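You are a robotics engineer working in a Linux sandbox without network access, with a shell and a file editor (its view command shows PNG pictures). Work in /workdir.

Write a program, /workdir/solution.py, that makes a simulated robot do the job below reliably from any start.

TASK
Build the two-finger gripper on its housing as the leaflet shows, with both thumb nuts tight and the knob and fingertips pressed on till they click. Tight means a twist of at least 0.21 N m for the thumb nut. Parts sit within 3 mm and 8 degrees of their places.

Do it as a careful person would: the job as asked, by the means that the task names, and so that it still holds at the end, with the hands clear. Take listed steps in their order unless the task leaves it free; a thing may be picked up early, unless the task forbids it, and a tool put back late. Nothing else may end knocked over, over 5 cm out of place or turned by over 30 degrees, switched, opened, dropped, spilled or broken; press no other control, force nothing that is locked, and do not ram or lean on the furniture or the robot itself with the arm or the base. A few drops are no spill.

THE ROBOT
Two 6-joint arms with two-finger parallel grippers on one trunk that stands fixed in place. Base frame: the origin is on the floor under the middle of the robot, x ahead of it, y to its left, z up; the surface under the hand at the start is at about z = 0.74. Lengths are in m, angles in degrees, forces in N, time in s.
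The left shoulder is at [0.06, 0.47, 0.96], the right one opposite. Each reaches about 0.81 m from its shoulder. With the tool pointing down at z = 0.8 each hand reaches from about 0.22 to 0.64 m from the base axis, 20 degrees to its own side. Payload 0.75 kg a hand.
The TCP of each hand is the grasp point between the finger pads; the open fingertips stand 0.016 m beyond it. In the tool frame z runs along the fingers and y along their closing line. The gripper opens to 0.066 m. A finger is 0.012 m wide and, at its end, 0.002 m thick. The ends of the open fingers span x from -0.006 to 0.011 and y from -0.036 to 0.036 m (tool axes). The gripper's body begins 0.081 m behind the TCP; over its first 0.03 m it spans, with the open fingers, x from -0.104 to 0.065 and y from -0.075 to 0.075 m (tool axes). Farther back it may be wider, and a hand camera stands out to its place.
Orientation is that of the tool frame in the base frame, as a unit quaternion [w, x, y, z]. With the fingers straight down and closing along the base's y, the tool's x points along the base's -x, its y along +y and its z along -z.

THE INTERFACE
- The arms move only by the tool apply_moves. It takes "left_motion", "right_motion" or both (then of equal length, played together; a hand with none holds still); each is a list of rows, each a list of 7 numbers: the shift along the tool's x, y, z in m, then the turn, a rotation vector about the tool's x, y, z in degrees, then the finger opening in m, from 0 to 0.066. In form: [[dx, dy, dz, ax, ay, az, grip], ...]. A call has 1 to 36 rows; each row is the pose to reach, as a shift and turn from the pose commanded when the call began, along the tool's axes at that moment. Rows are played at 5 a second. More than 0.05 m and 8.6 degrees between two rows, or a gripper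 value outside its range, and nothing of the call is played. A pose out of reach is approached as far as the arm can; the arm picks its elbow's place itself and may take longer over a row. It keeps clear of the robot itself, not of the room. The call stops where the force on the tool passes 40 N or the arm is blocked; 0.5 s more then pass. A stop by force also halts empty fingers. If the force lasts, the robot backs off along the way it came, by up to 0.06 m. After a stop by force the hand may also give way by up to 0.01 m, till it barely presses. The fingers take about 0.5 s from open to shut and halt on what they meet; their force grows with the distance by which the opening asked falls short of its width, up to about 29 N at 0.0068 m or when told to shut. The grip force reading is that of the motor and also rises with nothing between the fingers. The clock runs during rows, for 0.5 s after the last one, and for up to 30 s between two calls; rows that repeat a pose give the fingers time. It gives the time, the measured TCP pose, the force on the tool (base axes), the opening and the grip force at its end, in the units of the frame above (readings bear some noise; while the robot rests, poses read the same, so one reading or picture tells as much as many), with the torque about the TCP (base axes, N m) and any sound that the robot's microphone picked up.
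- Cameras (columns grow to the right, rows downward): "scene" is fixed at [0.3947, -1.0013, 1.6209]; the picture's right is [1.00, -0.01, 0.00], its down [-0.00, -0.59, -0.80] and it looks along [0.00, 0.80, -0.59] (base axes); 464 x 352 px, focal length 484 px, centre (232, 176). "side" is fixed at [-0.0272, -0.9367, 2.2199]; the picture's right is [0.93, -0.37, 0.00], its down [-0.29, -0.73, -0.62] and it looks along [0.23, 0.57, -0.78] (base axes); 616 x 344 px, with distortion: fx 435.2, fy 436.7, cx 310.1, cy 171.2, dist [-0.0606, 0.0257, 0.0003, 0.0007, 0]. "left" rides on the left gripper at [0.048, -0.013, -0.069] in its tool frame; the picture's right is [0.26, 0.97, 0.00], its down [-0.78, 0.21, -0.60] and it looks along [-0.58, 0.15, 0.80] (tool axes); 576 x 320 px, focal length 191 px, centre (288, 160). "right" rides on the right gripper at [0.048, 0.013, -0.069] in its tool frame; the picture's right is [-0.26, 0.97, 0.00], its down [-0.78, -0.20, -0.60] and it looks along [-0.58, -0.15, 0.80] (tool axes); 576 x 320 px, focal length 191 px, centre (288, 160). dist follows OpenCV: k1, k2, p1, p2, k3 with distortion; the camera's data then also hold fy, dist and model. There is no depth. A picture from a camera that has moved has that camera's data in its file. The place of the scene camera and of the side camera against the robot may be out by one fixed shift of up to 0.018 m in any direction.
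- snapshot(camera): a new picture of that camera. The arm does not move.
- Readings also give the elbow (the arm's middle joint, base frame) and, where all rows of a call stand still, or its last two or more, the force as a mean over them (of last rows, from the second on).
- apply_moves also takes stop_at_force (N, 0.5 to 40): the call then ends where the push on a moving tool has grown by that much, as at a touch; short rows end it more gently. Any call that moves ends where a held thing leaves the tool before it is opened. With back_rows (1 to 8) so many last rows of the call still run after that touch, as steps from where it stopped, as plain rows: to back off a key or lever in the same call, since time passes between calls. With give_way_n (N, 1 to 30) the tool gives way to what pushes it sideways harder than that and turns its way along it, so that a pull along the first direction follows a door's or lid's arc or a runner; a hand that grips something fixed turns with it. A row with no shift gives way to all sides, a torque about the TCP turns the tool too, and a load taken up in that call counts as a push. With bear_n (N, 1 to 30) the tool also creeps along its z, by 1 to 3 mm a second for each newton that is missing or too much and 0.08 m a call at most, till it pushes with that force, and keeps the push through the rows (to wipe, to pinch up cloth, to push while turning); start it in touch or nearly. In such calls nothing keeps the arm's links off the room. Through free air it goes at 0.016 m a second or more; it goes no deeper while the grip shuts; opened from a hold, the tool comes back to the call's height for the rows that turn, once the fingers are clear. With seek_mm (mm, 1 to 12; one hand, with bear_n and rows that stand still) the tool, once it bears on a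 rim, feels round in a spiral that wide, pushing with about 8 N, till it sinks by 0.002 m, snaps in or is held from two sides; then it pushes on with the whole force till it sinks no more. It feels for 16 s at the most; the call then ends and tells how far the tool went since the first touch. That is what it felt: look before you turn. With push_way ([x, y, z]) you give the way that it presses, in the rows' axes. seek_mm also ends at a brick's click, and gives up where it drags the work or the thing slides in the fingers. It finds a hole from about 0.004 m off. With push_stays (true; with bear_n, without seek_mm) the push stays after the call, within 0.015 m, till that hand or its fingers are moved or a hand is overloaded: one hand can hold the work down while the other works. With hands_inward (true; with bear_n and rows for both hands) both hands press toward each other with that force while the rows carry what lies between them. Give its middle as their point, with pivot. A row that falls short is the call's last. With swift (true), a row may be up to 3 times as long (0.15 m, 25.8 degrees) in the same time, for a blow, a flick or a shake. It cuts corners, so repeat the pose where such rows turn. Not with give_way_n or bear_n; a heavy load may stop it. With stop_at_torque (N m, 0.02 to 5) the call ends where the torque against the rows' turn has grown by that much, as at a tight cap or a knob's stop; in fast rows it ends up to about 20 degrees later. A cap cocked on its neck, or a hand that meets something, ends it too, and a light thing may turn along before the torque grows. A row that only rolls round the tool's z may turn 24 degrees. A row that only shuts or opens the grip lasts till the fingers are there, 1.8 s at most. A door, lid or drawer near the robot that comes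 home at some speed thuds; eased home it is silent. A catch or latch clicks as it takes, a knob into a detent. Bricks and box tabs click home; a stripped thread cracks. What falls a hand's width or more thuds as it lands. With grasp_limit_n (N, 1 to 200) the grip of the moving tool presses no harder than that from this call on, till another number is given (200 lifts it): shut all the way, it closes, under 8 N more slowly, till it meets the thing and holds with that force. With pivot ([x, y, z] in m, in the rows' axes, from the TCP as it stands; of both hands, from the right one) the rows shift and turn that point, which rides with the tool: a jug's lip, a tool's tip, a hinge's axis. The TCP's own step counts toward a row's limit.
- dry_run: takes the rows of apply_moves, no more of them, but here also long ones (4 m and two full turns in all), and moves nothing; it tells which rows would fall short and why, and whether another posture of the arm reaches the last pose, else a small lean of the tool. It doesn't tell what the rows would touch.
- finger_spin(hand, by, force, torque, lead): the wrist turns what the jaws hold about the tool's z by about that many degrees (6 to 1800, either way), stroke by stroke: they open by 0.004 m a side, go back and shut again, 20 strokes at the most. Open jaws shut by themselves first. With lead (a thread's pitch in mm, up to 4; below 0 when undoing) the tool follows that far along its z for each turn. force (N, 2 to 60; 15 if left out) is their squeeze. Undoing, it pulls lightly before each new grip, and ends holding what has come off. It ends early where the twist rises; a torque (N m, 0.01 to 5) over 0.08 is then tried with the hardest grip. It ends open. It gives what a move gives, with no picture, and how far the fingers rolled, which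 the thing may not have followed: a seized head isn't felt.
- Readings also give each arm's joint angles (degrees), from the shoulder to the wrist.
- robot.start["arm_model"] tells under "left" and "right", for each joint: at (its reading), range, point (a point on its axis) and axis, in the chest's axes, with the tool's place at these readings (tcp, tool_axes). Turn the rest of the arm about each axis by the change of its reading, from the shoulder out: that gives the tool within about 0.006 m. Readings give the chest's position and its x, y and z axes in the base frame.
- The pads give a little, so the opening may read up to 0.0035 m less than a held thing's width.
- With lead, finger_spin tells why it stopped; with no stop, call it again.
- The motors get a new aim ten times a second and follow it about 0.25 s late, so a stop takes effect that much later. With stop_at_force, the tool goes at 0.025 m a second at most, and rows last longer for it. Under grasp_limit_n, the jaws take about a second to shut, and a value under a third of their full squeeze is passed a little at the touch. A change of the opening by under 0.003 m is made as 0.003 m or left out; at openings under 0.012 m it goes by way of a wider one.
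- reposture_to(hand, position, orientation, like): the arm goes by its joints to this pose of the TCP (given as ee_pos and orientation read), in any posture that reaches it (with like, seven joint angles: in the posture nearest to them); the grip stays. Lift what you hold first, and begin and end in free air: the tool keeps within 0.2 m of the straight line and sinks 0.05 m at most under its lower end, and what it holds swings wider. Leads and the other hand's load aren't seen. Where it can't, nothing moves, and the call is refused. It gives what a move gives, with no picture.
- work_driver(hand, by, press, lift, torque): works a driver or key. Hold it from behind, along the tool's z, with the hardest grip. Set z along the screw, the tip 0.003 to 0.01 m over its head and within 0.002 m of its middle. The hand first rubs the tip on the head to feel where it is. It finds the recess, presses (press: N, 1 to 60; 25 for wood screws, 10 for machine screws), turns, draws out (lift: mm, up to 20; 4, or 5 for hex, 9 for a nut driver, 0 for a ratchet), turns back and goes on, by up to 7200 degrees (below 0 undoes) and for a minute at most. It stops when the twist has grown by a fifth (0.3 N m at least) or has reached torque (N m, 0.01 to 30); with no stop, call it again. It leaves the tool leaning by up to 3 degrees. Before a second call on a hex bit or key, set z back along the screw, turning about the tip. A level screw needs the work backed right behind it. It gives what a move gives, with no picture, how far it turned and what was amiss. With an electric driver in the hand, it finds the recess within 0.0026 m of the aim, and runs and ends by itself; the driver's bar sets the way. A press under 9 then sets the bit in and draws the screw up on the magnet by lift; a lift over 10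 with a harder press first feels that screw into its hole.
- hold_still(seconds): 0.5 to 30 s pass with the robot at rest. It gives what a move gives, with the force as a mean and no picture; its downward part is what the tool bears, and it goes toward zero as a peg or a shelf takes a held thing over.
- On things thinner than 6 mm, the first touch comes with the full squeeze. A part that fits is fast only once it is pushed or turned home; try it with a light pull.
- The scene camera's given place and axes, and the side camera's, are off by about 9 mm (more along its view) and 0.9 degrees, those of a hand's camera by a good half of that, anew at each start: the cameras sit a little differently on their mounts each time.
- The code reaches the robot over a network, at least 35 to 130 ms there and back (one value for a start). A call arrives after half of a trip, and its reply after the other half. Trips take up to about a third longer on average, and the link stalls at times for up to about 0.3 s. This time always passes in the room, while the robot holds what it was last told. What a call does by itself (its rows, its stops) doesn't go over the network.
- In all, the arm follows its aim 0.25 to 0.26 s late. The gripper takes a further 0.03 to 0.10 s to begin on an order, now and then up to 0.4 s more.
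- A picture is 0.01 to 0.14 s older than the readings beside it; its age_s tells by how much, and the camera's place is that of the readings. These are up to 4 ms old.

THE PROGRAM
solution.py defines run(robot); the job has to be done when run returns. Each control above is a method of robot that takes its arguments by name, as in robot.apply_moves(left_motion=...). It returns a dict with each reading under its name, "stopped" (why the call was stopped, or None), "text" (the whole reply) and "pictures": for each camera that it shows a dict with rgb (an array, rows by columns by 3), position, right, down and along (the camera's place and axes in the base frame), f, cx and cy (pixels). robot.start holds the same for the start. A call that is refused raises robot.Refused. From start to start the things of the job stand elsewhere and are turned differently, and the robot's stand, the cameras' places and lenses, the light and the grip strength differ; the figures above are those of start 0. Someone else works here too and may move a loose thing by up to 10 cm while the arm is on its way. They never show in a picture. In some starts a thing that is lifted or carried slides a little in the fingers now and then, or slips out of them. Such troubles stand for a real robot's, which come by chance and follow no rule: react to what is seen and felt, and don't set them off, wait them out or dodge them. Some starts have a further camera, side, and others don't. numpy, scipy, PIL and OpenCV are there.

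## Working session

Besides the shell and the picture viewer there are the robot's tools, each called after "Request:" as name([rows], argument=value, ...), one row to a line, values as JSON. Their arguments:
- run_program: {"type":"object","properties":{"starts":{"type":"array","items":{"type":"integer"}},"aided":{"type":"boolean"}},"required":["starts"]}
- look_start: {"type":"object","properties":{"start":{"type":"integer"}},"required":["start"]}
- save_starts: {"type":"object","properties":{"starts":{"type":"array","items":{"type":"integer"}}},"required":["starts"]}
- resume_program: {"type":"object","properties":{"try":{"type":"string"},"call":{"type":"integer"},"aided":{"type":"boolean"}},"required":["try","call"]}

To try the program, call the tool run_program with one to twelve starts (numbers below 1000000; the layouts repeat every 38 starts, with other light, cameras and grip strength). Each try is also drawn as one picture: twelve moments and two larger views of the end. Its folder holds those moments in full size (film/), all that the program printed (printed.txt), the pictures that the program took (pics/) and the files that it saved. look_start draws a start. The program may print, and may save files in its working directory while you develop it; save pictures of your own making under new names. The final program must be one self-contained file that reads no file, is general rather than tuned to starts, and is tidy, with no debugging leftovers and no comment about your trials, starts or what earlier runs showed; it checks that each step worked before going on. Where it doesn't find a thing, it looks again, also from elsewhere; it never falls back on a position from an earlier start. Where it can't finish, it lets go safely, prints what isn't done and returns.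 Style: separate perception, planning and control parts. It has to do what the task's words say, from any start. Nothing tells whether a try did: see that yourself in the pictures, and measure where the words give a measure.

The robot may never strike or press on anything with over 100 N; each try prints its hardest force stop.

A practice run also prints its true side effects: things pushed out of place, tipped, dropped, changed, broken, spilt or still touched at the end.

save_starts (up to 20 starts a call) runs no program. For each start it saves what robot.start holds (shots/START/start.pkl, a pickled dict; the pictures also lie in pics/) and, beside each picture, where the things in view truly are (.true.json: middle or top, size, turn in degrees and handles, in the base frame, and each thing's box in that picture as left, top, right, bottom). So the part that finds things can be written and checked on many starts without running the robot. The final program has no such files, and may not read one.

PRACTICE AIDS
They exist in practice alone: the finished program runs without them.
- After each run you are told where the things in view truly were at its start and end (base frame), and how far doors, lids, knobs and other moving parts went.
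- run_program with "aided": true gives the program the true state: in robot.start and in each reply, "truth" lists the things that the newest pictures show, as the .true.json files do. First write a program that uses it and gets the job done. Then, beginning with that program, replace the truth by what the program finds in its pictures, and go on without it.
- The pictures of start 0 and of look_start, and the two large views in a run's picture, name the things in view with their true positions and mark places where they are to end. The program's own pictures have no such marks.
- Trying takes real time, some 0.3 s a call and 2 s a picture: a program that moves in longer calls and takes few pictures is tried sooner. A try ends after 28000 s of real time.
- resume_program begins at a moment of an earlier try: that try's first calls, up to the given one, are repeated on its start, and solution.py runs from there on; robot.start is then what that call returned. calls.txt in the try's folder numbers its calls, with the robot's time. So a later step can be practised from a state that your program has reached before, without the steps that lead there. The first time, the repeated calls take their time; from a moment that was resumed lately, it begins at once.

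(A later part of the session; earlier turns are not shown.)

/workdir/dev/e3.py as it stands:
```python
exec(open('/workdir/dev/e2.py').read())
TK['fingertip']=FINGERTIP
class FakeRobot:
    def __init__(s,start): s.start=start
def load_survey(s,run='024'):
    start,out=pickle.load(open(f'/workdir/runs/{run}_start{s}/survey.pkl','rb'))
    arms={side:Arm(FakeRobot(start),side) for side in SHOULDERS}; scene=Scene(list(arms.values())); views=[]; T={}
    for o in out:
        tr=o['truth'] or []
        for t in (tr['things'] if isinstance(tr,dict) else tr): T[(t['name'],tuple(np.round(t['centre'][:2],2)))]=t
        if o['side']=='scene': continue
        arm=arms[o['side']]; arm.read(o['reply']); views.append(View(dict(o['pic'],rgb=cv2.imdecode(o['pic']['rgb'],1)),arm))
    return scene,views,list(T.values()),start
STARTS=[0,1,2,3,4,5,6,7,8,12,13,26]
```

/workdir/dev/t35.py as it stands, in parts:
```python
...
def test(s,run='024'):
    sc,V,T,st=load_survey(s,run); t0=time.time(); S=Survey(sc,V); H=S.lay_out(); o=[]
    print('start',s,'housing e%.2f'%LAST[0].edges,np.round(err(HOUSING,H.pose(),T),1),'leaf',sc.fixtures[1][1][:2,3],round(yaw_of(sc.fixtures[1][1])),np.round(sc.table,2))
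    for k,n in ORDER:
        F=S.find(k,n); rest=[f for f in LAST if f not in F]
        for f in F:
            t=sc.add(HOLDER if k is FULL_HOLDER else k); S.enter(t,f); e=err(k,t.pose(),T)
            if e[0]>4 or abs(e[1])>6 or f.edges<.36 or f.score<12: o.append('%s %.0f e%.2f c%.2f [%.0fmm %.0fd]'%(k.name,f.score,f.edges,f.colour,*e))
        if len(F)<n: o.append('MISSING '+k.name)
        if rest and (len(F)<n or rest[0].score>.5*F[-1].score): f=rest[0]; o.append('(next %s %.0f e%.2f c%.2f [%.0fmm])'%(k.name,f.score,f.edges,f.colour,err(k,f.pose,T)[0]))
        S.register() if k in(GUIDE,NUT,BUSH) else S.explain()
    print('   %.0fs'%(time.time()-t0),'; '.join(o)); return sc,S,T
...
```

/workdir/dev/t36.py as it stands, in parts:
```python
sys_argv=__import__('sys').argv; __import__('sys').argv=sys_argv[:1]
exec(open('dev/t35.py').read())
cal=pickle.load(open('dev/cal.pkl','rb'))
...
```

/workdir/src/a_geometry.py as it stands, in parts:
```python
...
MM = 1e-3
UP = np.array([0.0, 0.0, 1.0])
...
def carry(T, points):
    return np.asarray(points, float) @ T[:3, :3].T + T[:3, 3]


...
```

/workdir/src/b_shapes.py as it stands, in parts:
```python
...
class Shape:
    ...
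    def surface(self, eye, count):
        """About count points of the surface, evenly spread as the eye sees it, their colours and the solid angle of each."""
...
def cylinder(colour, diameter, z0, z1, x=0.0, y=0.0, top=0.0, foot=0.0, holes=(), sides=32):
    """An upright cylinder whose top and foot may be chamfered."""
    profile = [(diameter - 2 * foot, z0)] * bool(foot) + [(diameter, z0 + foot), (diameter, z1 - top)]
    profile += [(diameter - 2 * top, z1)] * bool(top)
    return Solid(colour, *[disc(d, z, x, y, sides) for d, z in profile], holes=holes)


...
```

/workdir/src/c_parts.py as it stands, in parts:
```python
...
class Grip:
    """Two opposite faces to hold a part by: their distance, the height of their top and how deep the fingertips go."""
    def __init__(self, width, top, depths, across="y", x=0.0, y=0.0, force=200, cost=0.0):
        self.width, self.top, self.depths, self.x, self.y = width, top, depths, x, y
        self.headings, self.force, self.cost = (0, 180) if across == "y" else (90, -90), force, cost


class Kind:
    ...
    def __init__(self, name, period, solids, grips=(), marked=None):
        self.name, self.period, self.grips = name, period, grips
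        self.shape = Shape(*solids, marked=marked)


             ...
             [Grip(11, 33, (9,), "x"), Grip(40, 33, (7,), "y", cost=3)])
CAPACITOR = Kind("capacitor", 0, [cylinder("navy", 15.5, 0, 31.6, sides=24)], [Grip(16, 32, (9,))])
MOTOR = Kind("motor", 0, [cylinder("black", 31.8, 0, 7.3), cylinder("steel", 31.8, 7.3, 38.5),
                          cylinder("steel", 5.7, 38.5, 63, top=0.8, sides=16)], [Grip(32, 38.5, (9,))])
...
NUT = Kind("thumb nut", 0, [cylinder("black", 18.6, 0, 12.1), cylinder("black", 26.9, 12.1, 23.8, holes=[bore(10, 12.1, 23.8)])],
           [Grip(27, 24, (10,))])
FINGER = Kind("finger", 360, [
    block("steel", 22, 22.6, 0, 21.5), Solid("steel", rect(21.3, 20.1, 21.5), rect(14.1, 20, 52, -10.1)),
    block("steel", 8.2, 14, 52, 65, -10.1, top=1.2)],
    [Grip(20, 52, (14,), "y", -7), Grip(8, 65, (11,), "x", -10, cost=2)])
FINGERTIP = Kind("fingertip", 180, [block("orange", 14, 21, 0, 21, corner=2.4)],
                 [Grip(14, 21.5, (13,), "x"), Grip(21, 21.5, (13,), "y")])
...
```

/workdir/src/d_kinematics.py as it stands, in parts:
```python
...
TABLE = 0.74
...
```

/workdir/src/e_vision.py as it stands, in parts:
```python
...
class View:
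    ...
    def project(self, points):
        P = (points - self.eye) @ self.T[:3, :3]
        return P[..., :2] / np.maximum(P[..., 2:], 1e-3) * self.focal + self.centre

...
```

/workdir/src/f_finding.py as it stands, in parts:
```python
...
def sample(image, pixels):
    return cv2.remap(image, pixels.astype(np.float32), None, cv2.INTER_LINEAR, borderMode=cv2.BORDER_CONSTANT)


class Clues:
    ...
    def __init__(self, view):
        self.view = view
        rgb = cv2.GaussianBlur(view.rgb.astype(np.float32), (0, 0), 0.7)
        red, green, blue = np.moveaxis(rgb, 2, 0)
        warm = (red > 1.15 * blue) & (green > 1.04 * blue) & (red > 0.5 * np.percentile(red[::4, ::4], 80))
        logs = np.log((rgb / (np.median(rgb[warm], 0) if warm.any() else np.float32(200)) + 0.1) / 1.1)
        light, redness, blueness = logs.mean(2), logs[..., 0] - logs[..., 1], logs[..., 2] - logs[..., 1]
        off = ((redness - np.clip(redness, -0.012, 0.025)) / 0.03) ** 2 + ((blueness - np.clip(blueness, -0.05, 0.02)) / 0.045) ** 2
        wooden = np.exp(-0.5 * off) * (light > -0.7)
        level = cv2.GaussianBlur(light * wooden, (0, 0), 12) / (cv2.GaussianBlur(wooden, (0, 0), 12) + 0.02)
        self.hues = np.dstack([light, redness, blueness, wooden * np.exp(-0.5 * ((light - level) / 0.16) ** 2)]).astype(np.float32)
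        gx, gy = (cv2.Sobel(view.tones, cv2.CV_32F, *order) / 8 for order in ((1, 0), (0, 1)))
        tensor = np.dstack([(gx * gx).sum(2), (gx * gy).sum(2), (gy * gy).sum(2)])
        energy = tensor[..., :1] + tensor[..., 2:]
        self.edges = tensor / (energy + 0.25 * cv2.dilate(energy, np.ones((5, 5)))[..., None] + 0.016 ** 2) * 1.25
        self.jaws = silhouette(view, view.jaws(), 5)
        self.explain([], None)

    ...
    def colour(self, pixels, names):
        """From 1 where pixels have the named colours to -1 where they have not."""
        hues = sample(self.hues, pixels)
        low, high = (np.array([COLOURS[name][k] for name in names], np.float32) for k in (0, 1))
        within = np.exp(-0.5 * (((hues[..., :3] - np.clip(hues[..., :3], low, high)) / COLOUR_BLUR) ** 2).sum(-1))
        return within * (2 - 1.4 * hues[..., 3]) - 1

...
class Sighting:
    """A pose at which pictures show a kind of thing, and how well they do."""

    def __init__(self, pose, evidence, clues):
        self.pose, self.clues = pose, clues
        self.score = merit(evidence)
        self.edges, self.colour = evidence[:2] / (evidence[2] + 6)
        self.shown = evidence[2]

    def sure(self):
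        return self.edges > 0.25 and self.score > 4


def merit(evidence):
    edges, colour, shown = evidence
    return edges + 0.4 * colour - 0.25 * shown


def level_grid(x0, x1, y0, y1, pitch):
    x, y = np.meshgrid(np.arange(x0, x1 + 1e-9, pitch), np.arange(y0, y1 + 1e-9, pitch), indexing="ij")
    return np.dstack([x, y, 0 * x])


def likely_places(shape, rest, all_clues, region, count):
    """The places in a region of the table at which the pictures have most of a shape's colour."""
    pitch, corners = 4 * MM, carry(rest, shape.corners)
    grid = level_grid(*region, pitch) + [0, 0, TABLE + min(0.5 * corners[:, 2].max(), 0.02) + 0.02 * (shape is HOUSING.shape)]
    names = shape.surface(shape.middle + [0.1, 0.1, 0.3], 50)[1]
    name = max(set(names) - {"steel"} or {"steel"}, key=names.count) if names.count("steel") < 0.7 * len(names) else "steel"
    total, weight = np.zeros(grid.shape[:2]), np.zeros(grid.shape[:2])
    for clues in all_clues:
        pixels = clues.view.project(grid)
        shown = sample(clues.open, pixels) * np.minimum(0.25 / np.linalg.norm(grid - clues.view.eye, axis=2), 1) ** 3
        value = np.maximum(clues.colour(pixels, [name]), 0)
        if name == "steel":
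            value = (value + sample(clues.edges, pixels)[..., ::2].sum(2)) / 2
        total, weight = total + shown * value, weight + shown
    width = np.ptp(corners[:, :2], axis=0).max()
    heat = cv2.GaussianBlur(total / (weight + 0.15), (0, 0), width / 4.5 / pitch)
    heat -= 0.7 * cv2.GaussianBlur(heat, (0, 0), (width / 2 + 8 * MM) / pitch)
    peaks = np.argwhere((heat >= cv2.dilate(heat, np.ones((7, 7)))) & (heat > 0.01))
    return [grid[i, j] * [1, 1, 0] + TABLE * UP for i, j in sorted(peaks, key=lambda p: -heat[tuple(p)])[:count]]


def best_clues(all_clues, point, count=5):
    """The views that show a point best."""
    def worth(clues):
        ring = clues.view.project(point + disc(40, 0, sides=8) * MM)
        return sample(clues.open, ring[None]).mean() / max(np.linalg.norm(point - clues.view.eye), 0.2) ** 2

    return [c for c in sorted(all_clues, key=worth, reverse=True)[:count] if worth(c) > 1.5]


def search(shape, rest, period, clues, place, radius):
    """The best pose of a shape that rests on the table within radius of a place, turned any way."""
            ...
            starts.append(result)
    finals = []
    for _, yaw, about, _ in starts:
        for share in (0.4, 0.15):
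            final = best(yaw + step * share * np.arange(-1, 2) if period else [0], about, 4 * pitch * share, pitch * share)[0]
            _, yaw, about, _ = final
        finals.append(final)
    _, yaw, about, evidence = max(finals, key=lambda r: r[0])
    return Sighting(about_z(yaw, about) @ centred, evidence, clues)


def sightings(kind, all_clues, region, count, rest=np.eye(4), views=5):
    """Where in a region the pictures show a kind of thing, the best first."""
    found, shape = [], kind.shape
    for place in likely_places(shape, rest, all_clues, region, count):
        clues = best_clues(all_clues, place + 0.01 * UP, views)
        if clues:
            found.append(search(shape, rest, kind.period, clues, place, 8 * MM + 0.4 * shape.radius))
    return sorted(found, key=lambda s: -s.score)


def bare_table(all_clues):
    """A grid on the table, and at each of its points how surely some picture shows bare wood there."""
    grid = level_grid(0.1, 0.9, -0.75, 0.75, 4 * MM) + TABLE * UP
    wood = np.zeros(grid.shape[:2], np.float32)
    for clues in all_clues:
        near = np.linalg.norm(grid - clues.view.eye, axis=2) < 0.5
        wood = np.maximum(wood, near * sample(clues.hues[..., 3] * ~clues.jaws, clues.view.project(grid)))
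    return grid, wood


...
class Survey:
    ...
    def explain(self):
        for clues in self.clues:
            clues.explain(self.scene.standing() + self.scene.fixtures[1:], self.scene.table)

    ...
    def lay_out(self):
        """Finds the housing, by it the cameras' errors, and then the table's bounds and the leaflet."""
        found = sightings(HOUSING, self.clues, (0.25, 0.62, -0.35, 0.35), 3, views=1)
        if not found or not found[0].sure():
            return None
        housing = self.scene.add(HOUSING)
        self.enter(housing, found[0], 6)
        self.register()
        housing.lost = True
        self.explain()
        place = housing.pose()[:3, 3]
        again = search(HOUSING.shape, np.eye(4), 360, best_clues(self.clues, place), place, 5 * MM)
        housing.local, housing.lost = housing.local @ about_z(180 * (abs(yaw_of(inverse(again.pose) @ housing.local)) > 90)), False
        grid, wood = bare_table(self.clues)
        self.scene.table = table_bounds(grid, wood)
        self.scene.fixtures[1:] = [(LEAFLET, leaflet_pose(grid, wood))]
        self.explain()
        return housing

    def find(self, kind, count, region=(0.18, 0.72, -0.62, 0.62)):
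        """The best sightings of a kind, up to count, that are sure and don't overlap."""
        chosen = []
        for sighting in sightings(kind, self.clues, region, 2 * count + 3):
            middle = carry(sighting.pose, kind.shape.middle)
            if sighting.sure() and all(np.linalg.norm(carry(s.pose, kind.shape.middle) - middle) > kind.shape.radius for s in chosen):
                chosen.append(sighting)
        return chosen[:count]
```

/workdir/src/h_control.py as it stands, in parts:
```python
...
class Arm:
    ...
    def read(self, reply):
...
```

View /workdir/v/m.png

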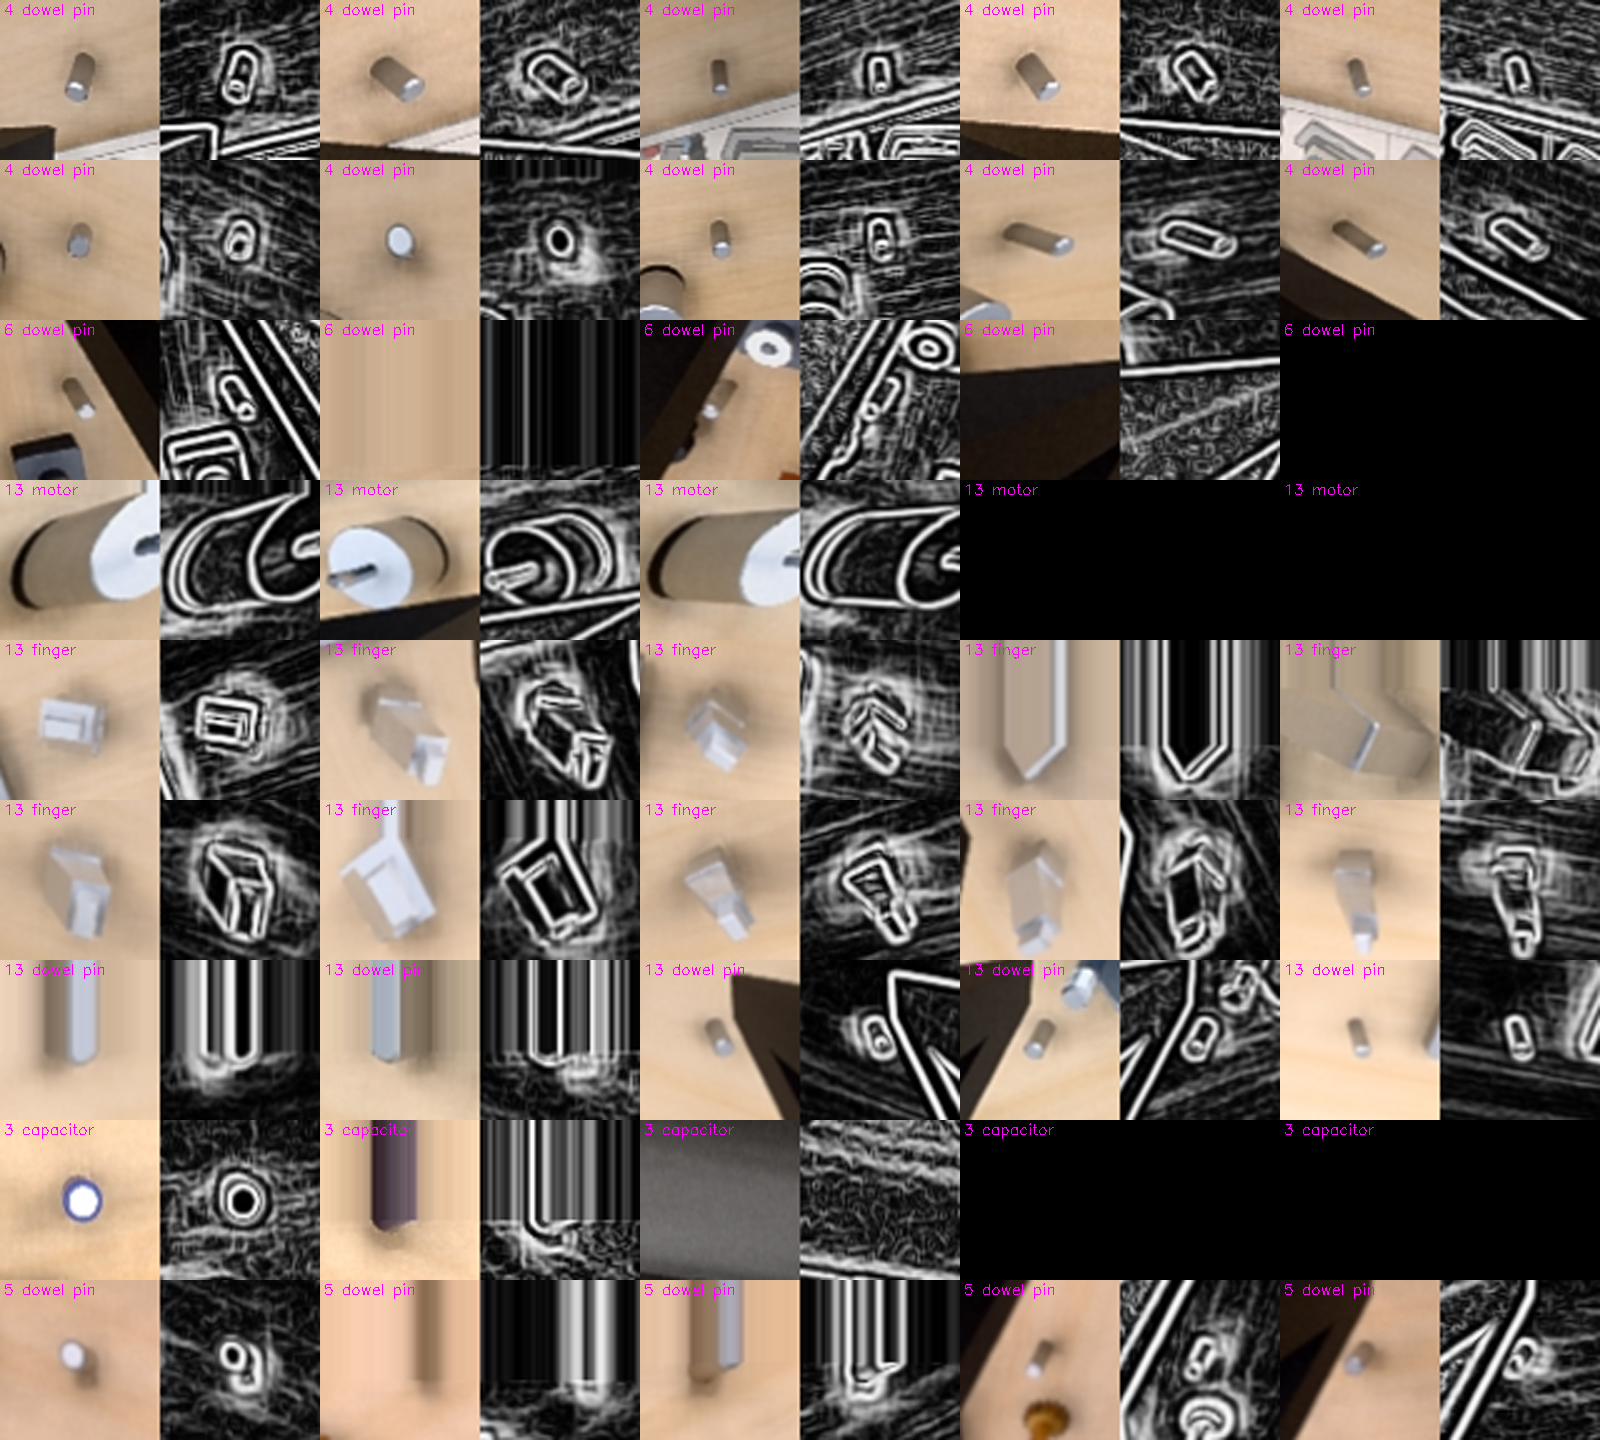

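```bash
cd /workdir; python3 - <<'E'
s=open('src/f_finding.py').read()
a=s.index("        light, redness, blueness ="); b=s.index("        gx, gy =")
s=s[:a]+'''        hues = np.dstack([logs.mean(2), logs[..., 0] - logs[..., 1], logs[..., 2] - logs[..., 1]]).astype(np.float32)
        wooden = np.exp(-0.5 * ((hues / np.float32([0.35, 0.05, 0.07])) ** 2).sum(2))
        level = cv2.GaussianBlur(hues * wooden[..., None], (0, 0), 12) / (cv2.GaussianBlur(wooden, (0, 0), 12)[..., None] + 0.01)
        off = np.maximum(np.abs(hues - level) - np.float32([0.05, 0.01, 0.02]), 0) / np.float32([0.13, 0.025, 0.04])
        self.hues = np.dstack([hues, np.exp(-0.5 * (off ** 2).sum(2))])
'''+s[b:]
s=s.replace("0.016 ** 2) * 1.25","0.024 ** 2) * 1.3")
s=s.replace("self.scene.fixtures[1:], self.scene.table","self.scene.fixtures, self.scene.table")
a=s.index("def likely_places"); b=s.index("def best_clues")
s=s[:a]+'''def likely_places(shape, rest, all_clues, region):
    """Places in a region of the table, those first at which the pictures have most of a shape's colour."""
    pitch, corners = 4 * MM, carry(rest, shape.corners)
    grid, height = level_grid(*region, pitch) + TABLE * UP, min(corners[:, 2].max(), 0.055)
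    names = shape.surface(shape.middle + [0.1, 0.1, 0.3], 50)[1]
    name = "steel" if names.count("steel") > 0.7 * len(names) else max(sorted(set(names) - {"steel"}), key=names.count)
    total, weight = np.zeros(grid.shape[:2]), np.zeros(grid.shape[:2])
    for clues in all_clues:
        for share in (0.25, 0.7):
            pixels = clues.view.project(grid + share * height * UP)
            shown = sample(clues.open, pixels) * np.minimum(0.25 / np.linalg.norm(grid - clues.view.eye, axis=2), 1) ** 3
            value = np.maximum(clues.colour(pixels, [name]), 0)
            if name == "steel":
                value = (value + sample(clues.edges, pixels)[..., ::2].sum(2)) / 2
            total, weight = total + shown * value, weight + shown
    width = np.ptp(corners[:, :2], axis=0).max()
    heat = cv2.GaussianBlur(total / (weight + 1), (0, 0), width / 4.5 / pitch)
    heat -= 0.7 * cv2.GaussianBlur(heat, (0, 0), (width / 2 + 8 * MM) / pitch)
    peaks = np.argwhere((heat >= cv2.dilate(heat, np.ones((7, 7)))) & (heat > 0.01))
    return [grid[i, j] for i, j in sorted(peaks, key=lambda p: -heat[tuple(p)])]


'''+s[b:]
a=s.index("def sightings"); b=s.index("def bare_table")
s=s[:a]+'''def sightings(kind, all_clues, region, count, rest=np.eye(4), views=5):
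    """Where in a region the pictures show a kind of thing, the best first. Looks until count are beyond doubt."""
    found, shape = [], kind.shape
    apart = np.ptp(carry(rest, shape.corners)[:, :2], axis=0).max() / 2 + 6 * MM
    for place in likely_places(shape, rest, all_clues, region)[:8 + 3 * count]:
        clues = best_clues(all_clues, place + 0.01 * UP, views)
        if clues and all(np.linalg.norm((s.middle - place)[:2]) > apart for s in found if s.sure()):
            found.append(search(shape, rest, kind.period, clues, place, 8 * MM + 0.4 * shape.radius))
            found.sort(key=lambda s: -s.score)
            found = [s for k, s in enumerate(found) if all(np.linalg.norm(s.middle - t.middle) > apart for t in found[:k])]
        if sum(s.edges > 0.42 and s.score > 25 for s in found) >= count + (kind in (NUT, MOTOR, FINGER)):
            break
    return found


'''+s[b:]
s=s.replace('''    def __init__(self, pose, evidence, clues):
        self.pose, self.clues = pose, clues''','''    def __init__(self, shape, pose, evidence, clues):
        self.pose, self.middle, self.clues = pose, carry(pose, shape.middle), clues''').replace("return Sighting(about_z","return Sighting(shape, about_z")
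a=s.index("        chosen = []\n        for sighting in")
s=s[:a]+'''        return [s for s in sightings(kind, self.clues, region, count) if s.sure()][:count]
'''
s=s.replace("(0.25, 0.62, -0.35, 0.35), 3, views=1","(0.25, 0.62, -0.35, 0.35), 1, views=1").replace("edges + 0.4 * colour - 0.25 * shown","edges + 0.35 * colour - 0.22 * shown")
open('src/f_finding.py','w').write(s)
s=open('src/c_parts.py').read()
s=s.replace('''[cylinder("navy", 15.5, 0, 31.6, sides=24)]''','''[cylinder("navy", 15.5, 0, 31.5, sides=24), cylinder("steel", 12, 31, 31.7, sides=24)]''').replace('''31.7, sides=24)], [Grip(16, 32, (9,))])''','''31.7, sides=24)],
                 [Grip(16, 32, (9,))], marked=lambda x, y, z: np.hypot(x, y) > 7)''')
open('src/c_parts.py','w').write(s)
s=open('dev/t35.py').read()
s=s.replace("if e[0]>4 or abs(e[1])>6 or f.edges<.36 or f.score<12","if (e[0]>14 and k not in(NUT,FINGERTIP)) or (abs(e[1])>6 and k is not FINGERTIP) or f.edges<.33 or f.score<12")
open('dev/t35.py','w').write(s)
E
export OMP_NUM_THREADS=1; (python3 dev/t35.py 0 1 2 3 4 5 > /tmp/a.txt 2>&1 & python3 dev/t35.py 6 7 8 12 13 26 > /tmp/b.txt 2>&1; wait); cat /tmp/a.txt /tmp/b.txt | sed 's/leaf.*//'
```

```text
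start 0 housing e0.51 [2.7 0. ] 
   60s 
start 1 housing e0.63 [4.9 0. ] 
   60s (next finger 11 e0.45 c0.25 [544mm])
start 2 housing e0.62 [4.  0.7] 
   38s (next motor 26 e0.24 c0.46 [379mm])
start 3 housing e0.33 [3.5 0.8] 
   62s capacitor 9 e0.47 c0.30 [2mm 0d]
start 4 housing e0.31 [ 0.7 -0.1] 
   59s 
start 5 housing e0.43 [ 2.1 -0.5] 
   60s 
start 6 housing e0.59 [ 4.2 -0.2] 
   44s (next thumb nut 11 e0.29 c0.09 [0mm]); finger 12 e0.26 c0.25 [6mm -3d]; (next finger 8 e0.44 c0.24 [309mm]); dowel pin 6 e0.34 c0.35 [37mm 0d]; (next dowel pin 5 e0.30 c0.35 [38mm])
start 7 housing e0.56 [ 3.4 -0.3] 
   51s MISSING finger; (next finger 20 e0.18 c0.87 [201mm])
start 8 housing e0.62 [ 8.1 -0.2] 
   36s 
start 12 housing e0.46 [1.6 0.7] 
   40s (next finger 11 e0.49 c0.14 [131mm])
start 13 housing e0.52 [ 7.7 -0.4] 
   54s (next rack 22 e0.16 c0.86 [445mm])
start 26 housing e0.45 [ 5.9 -0.8] 
   64s pinion 41 e0.32 c0.85 [10mm -1d]; rack 38 e0.30 c0.67 [10mm -0d]; (next rack 19 e0.17 c0.68 [235mm])
```

```bash
cd /workdir; grep -h -E "^INSTALL|lower|SEEK|DOWN|SEATED" runs/020_start15/log.txt runs/021_start15/log.txt | cut -c1-230 | grep -A4 -E "INSTALL (knob|finger|thumb|rack |cover|guide bush|washer)" | grep -v "^--" | head -70; grep -h -i "left the tool" -r runs/*/log.txt | head -2 | cut -c1-400
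```

```text
INSTALL rack guide left lean 0 w 0.056 cost 0.5
  lower 52.4/2(0.0,-0.2)-0 49.4/2(0.5,-0.3)2 47.7/3(0.3,0.6)7 47.5/5(0.4,0.7)10
  SEEK [-0.56 -0.77 -0.33 -0.97  0.28  0.01] the left tool went since the first touch: [0.0001, 0.0, -0.0472] stopped in row 2 (left hand): it sank and bears again, or is held from two sides; the commanded pose is now the measured
  DOWN rack guide [ 0.27  0.08  0.3   0.76 -0.32 -0.  ] tool [0.08 0.27]
  SEATED rack guide [ 0.08  0.02  0.41 -0.47 -0.23 -0.08] 0.69
INSTALL rack right lean 15 w 0.014 cost 1.8
  lower 13.8/2(0.6,0.4)2 10.7/1(0.2,-0.4)1 8.8/2(0.9,0.8)1 5.9/2(0.8,1.1)1 2.1/0(0.8,-0.2)-1 0.7/1(0.6,0.3)0 -0.2/3(0.8,1.0)7 -0.3/5(0.9,1.0)8
  DOWN rack [-0.62  2.08 -0.01  0.08 -0.02  0.1 ] tool [-2.02  0.61]
  SEATED rack [-0.23 -0.39  1.57  0.15 -0.2   0.44] 0.62
INSTALL rack left lean 0 w 0.014 cost 0.1
  lower 10.9/-0(0.1,-0.3)1 7.7/-1(-0.0,0.0)-2 4.6/-1(0.4,-0.4)2 1.2/-1(-0.1,0.2)0 0.2/1(0.8,-0.9)7 0.1/4(0.9,-0.8)5
  DOWN rack [ 0.38 -1.25  0.14 -0.05  0.01 -0.02] tool [-1.25  0.38]
  SEATED rack [ 0.16  0.17  1.48  0.07 -0.02 -0.08] 0.64
INSTALL cover left lean 0 w 0.056 cost 4.2
  lower 24.1/-2(-0.3,0.1)-0 22.4/1(0.0,0.3)0 19.5/0(0.3,-0.4)-0 18.6/2(0.3,-0.7)3 13.6/-0(0.2,0.2)-0 10.2/-1(0.4,0.4)1 7.9/0(0.3,0.4)1 3.7/-1(-0.1,0.9)-1 3.3/2(0.1,0.3)2 0.2/1(0.4,0.2)9 0.1/4(0.5,0.1)11
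  DOWN cover [ 0.07 -0.65 -0.19  0.02 -0.13 -0.14] tool [-0.65  0.07]
  SEATED cover [-0.11  0.    0.5   0.1  -0.27 -0.06] 0.73
INSTALL guide bush left lean -22 w 0.022 cost 11.7
  lower 25.2/-1(0.5,0.6)2 23.1/0(1.4,-0.2)2 19.4/-1(1.1,0.2)-2 16.0/-1(-0.3,0.1)2 12.6/-1(0.5,-0.7)2 8.8/-1(0.1,-0.1)2 6.6/0(0.6,-0.0)1 3.0/-1(-0.1,-0.6)2 -0.9/-1(-0.3,0.1)5 -0.6/3(0.7,-0.9)11 -0.7/5(1.0,-1.3)12
  DOWN guide bush [-0.07  0.15 -0.88 -0.43 -0.04  0.02] tool [-0.45  0.11]
  SEATED guide bush [-0.05 -0.01  0.35 -0.03  0.02  0.  ] 0.84
INSTALL knob right lean 15 w 0.022 cost 3.5
  lower 10.4/1(0.3,0.9)1 6.6/-1(1.3,0.3)11 6.5/2(1.5,0.5)9 .. 1.8/10(2.0,2.0)15 1.2/12(2.4,1.9)16heard: snap 0.9/14(2.6,2.1)18 0.7/17(2.9,2.3)17 0.3/19(3.0,2.5)17 -0.5/20(3.1,3.3)17 -1.4/22(3.6,3.7)17 -2.7/23(3.8,3.9)17
  DOWN knob [ 0.63  2.45 -2.95 -0.26  0.01  0.28] tool [-1.69  0.71]
  SEATED knob [-0.04 -0.14  0.44  0.04 -0.02  0.  ] 0.75
INSTALL washer right lean 8 w 0.023 cost 1.3
  lower 14.2/4(0.3,0.6)-2 10.7/3(0.2,0.6)2 10.7/5(0.1,0.9)-1 12.1/9(0.9,2.0)-1
  SEEK [-4.3  -2.64 -0.12 -1.12  0.89  0.05] the right tool went since the first touch: [0.0002, -0.0022, -0.01] None 18.3 s [ 1.4 -3.   8.2]
  DOWN washer [ 3.98  3.57  0.2   0.96 -0.72  0.05] tool [-5.3  -0.33]
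  SEATED washer [0. 0. 0. 0. 0. 0.] 0.35
INSTALL washer left lean 0 w 0.023 cost 0.5
  lower 11.0/0(-0.4,-0.1)-1 8.3/0(-0.5,0.6)3 6.3/1(-0.4,0.7)1 2.8/-0(-0.5,0.7)1
  DOWN washer [-0.19  0.13  2.73  0.28  0.29 -0.07] tool [ 0.23 -0.06]
  SEATED washer [-0.14  0.02 -0.66  0.02 -0.04 -0.  ] 0.71
INSTALL thumb nut right lean 8 w 0.027 cost 0.4
  lower 6.5/1(0.9,-0.6)0 5.5/2(0.7,-0.3)12 5.4/5(1.0,-0.1)15
  DOWN thumb nut [ 0.08  1.01  5.61 -0.57 -0.08  0.17] tool [-1.77  0.4 ]
  SEATED thumb nut [ 0.34 -0.23  3.58  0.33  0.54 -0.  ] 0.58
INSTALL thumb nut right lean 36 w 0.027 cost 10.5
  lower 6.0/0(0.6,-0.1)-2 5.2/2(0.7,-0.3)7 5.3/4(0.7,-0.3)5 5.2/7(0.8,-0.2)8
  DOWN thumb nut [ 0.28  0.75  5.95 -0.43  0.09  0.04] tool [-4.17  0.08]
  SEATED thumb nut [ 0.03  0.14  3.06 -0.08  0.03  0.  ] 0.77
INSTALL finger right lean -8 w 0.02 cost 4.1
  lower 19.7/3(0.2,0.3)-0 17.1/3(0.5,0.6)5 17.0/5(0.9,1.4)12
  SEEK [-3.74 -6.66  1.56 -1.39  0.96 -0.18] the right tool went since the first touch: [0.0015, 0.0011, -0.0035] None 18.6 s [-2.8 -1.5 12.3]
  DOWN finger [ 1.44  5.32 -2.13  1.08 -1.    0.17] tool [4.87 1.42]
  SEATED finger [-0.45  0.05 -0.39  0.53 -1.85 -0.24] 0.59
INSTALL finger right lean -36 w 0.008 cost 14.2
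INSTALL washer right lean 8 w 0.023 cost 1.6
  lower 13.1/0(-0.2,-0.2)2 12.2/2(-1.0,-0.8)-0 10.1/2(0.2,0.4)2 8.3/3(0.5,-0.0)1 5.5/3(0.3,0.4)3 2.8/2(0.3,0.4)3
  DOWN washer [-0.33 -0.25  2.29  0.36 -0.18  0.05] tool [0.09 0.05]
  SEATED washer [ 0.01 -0.06 -0.31  0.03  0.03  0.  ] 0.69
INSTALL washer left lean 0 w 0.023 cost 0.8
  lower 11.2/-1(-0.4,0.4)-2 8.0/-1(-0.3,1.3)2 5.0/-1(0.2,-0.1)1 3.2/1(0.2,0.1)3
  DOWN washer [ 0.42 -0.39  2.97  0.13 -0.02  0.12] tool [-0.57  0.01]
  SEATED washer [-0.08  0.11  0.9  -0.   -0.02 -0.  ] 0.71
INSTALL thumb nut right lean 8 w 0.027 cost 0.4
  lower 6.8/-0(0.4,-0.0)5 6.7/2(0.5,0.1)2 6.6/5(0.8,0.4)15
  DOWN thumb nut [ 0.21  0.06  6.58 -0.14  0.09  0.1 ] tool [-1.19 -0.16]
  SEATED thumb nut [-0. -0.  0.  0.  0.  0.] 0.11
INSTALL thumb nut right lean 36 w 0.027 cost 10.4
  lower 8.1/0(1.5,-0.7)-1stops so far: 1 2.3/-3(-5.4,0.8)1stops so far: 1 -0.1/0(-1.6,0.5)3stops so far: 1 -0.0/3(-0.8,1.4)4stops so far: 1 -0.0/5(-0.6,2.0)7stops so far: 1
  DOWN thumb nut [-1.28  1.36 -1.02 -0.97  0.64  0.36] tool [0.25 1.78]
  SEATED thumb nut [ 0. -0.  0.  0.  0.  0.] 0.21
INSTALL finger right lean -8 w 0.02 cost 4.1
  lower 15.5/-2(2.9,-3.2)1stops so far: 1 10.3/-3(-2.8,-1.0)2stops so far: 1 7.5/-0(4.0,-2.2)2stops so far: 1 7.1/2(-1.4,2.2)1stops so far: 1 4.9/2(3.5,-2.2)-0stops so far: 1 -0.3/-0(-2.5,1.4)0stops so far: 1 -0.6/2(1.0,-0.2)1stop
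  DOWN finger [-2.45  1.75 -0.96 -0.28 -0.48  0.42] tool [ 1.61 -2.44]
  SEATED finger [0. 0. 0. 0. 0. 0.] 0.04
  lower 1.8/-0(0.2,-1.7)1stops so far: 1 -0.1/1(0.6,-0.1)1stops so far: 1 -0.3/3(1.5,0.8)8stops so far: 1 -0.4/5(1.4,1.4)12stops so far: 1
INSTALL finger left lean 0 w 0.02 cost 0.3
stopped in row 3 (right hand): the held thing left the tool; the commanded pose is now the measured one
      [ 4.29 -9.42 -2.57 -1.69] F[2.3 1.4 1.3] M[-0.12  0.01 -0.01] lag6 0.0 stopped in row 19 (right hand): the held thing left the tool; the commanded pose is now the measured one
```

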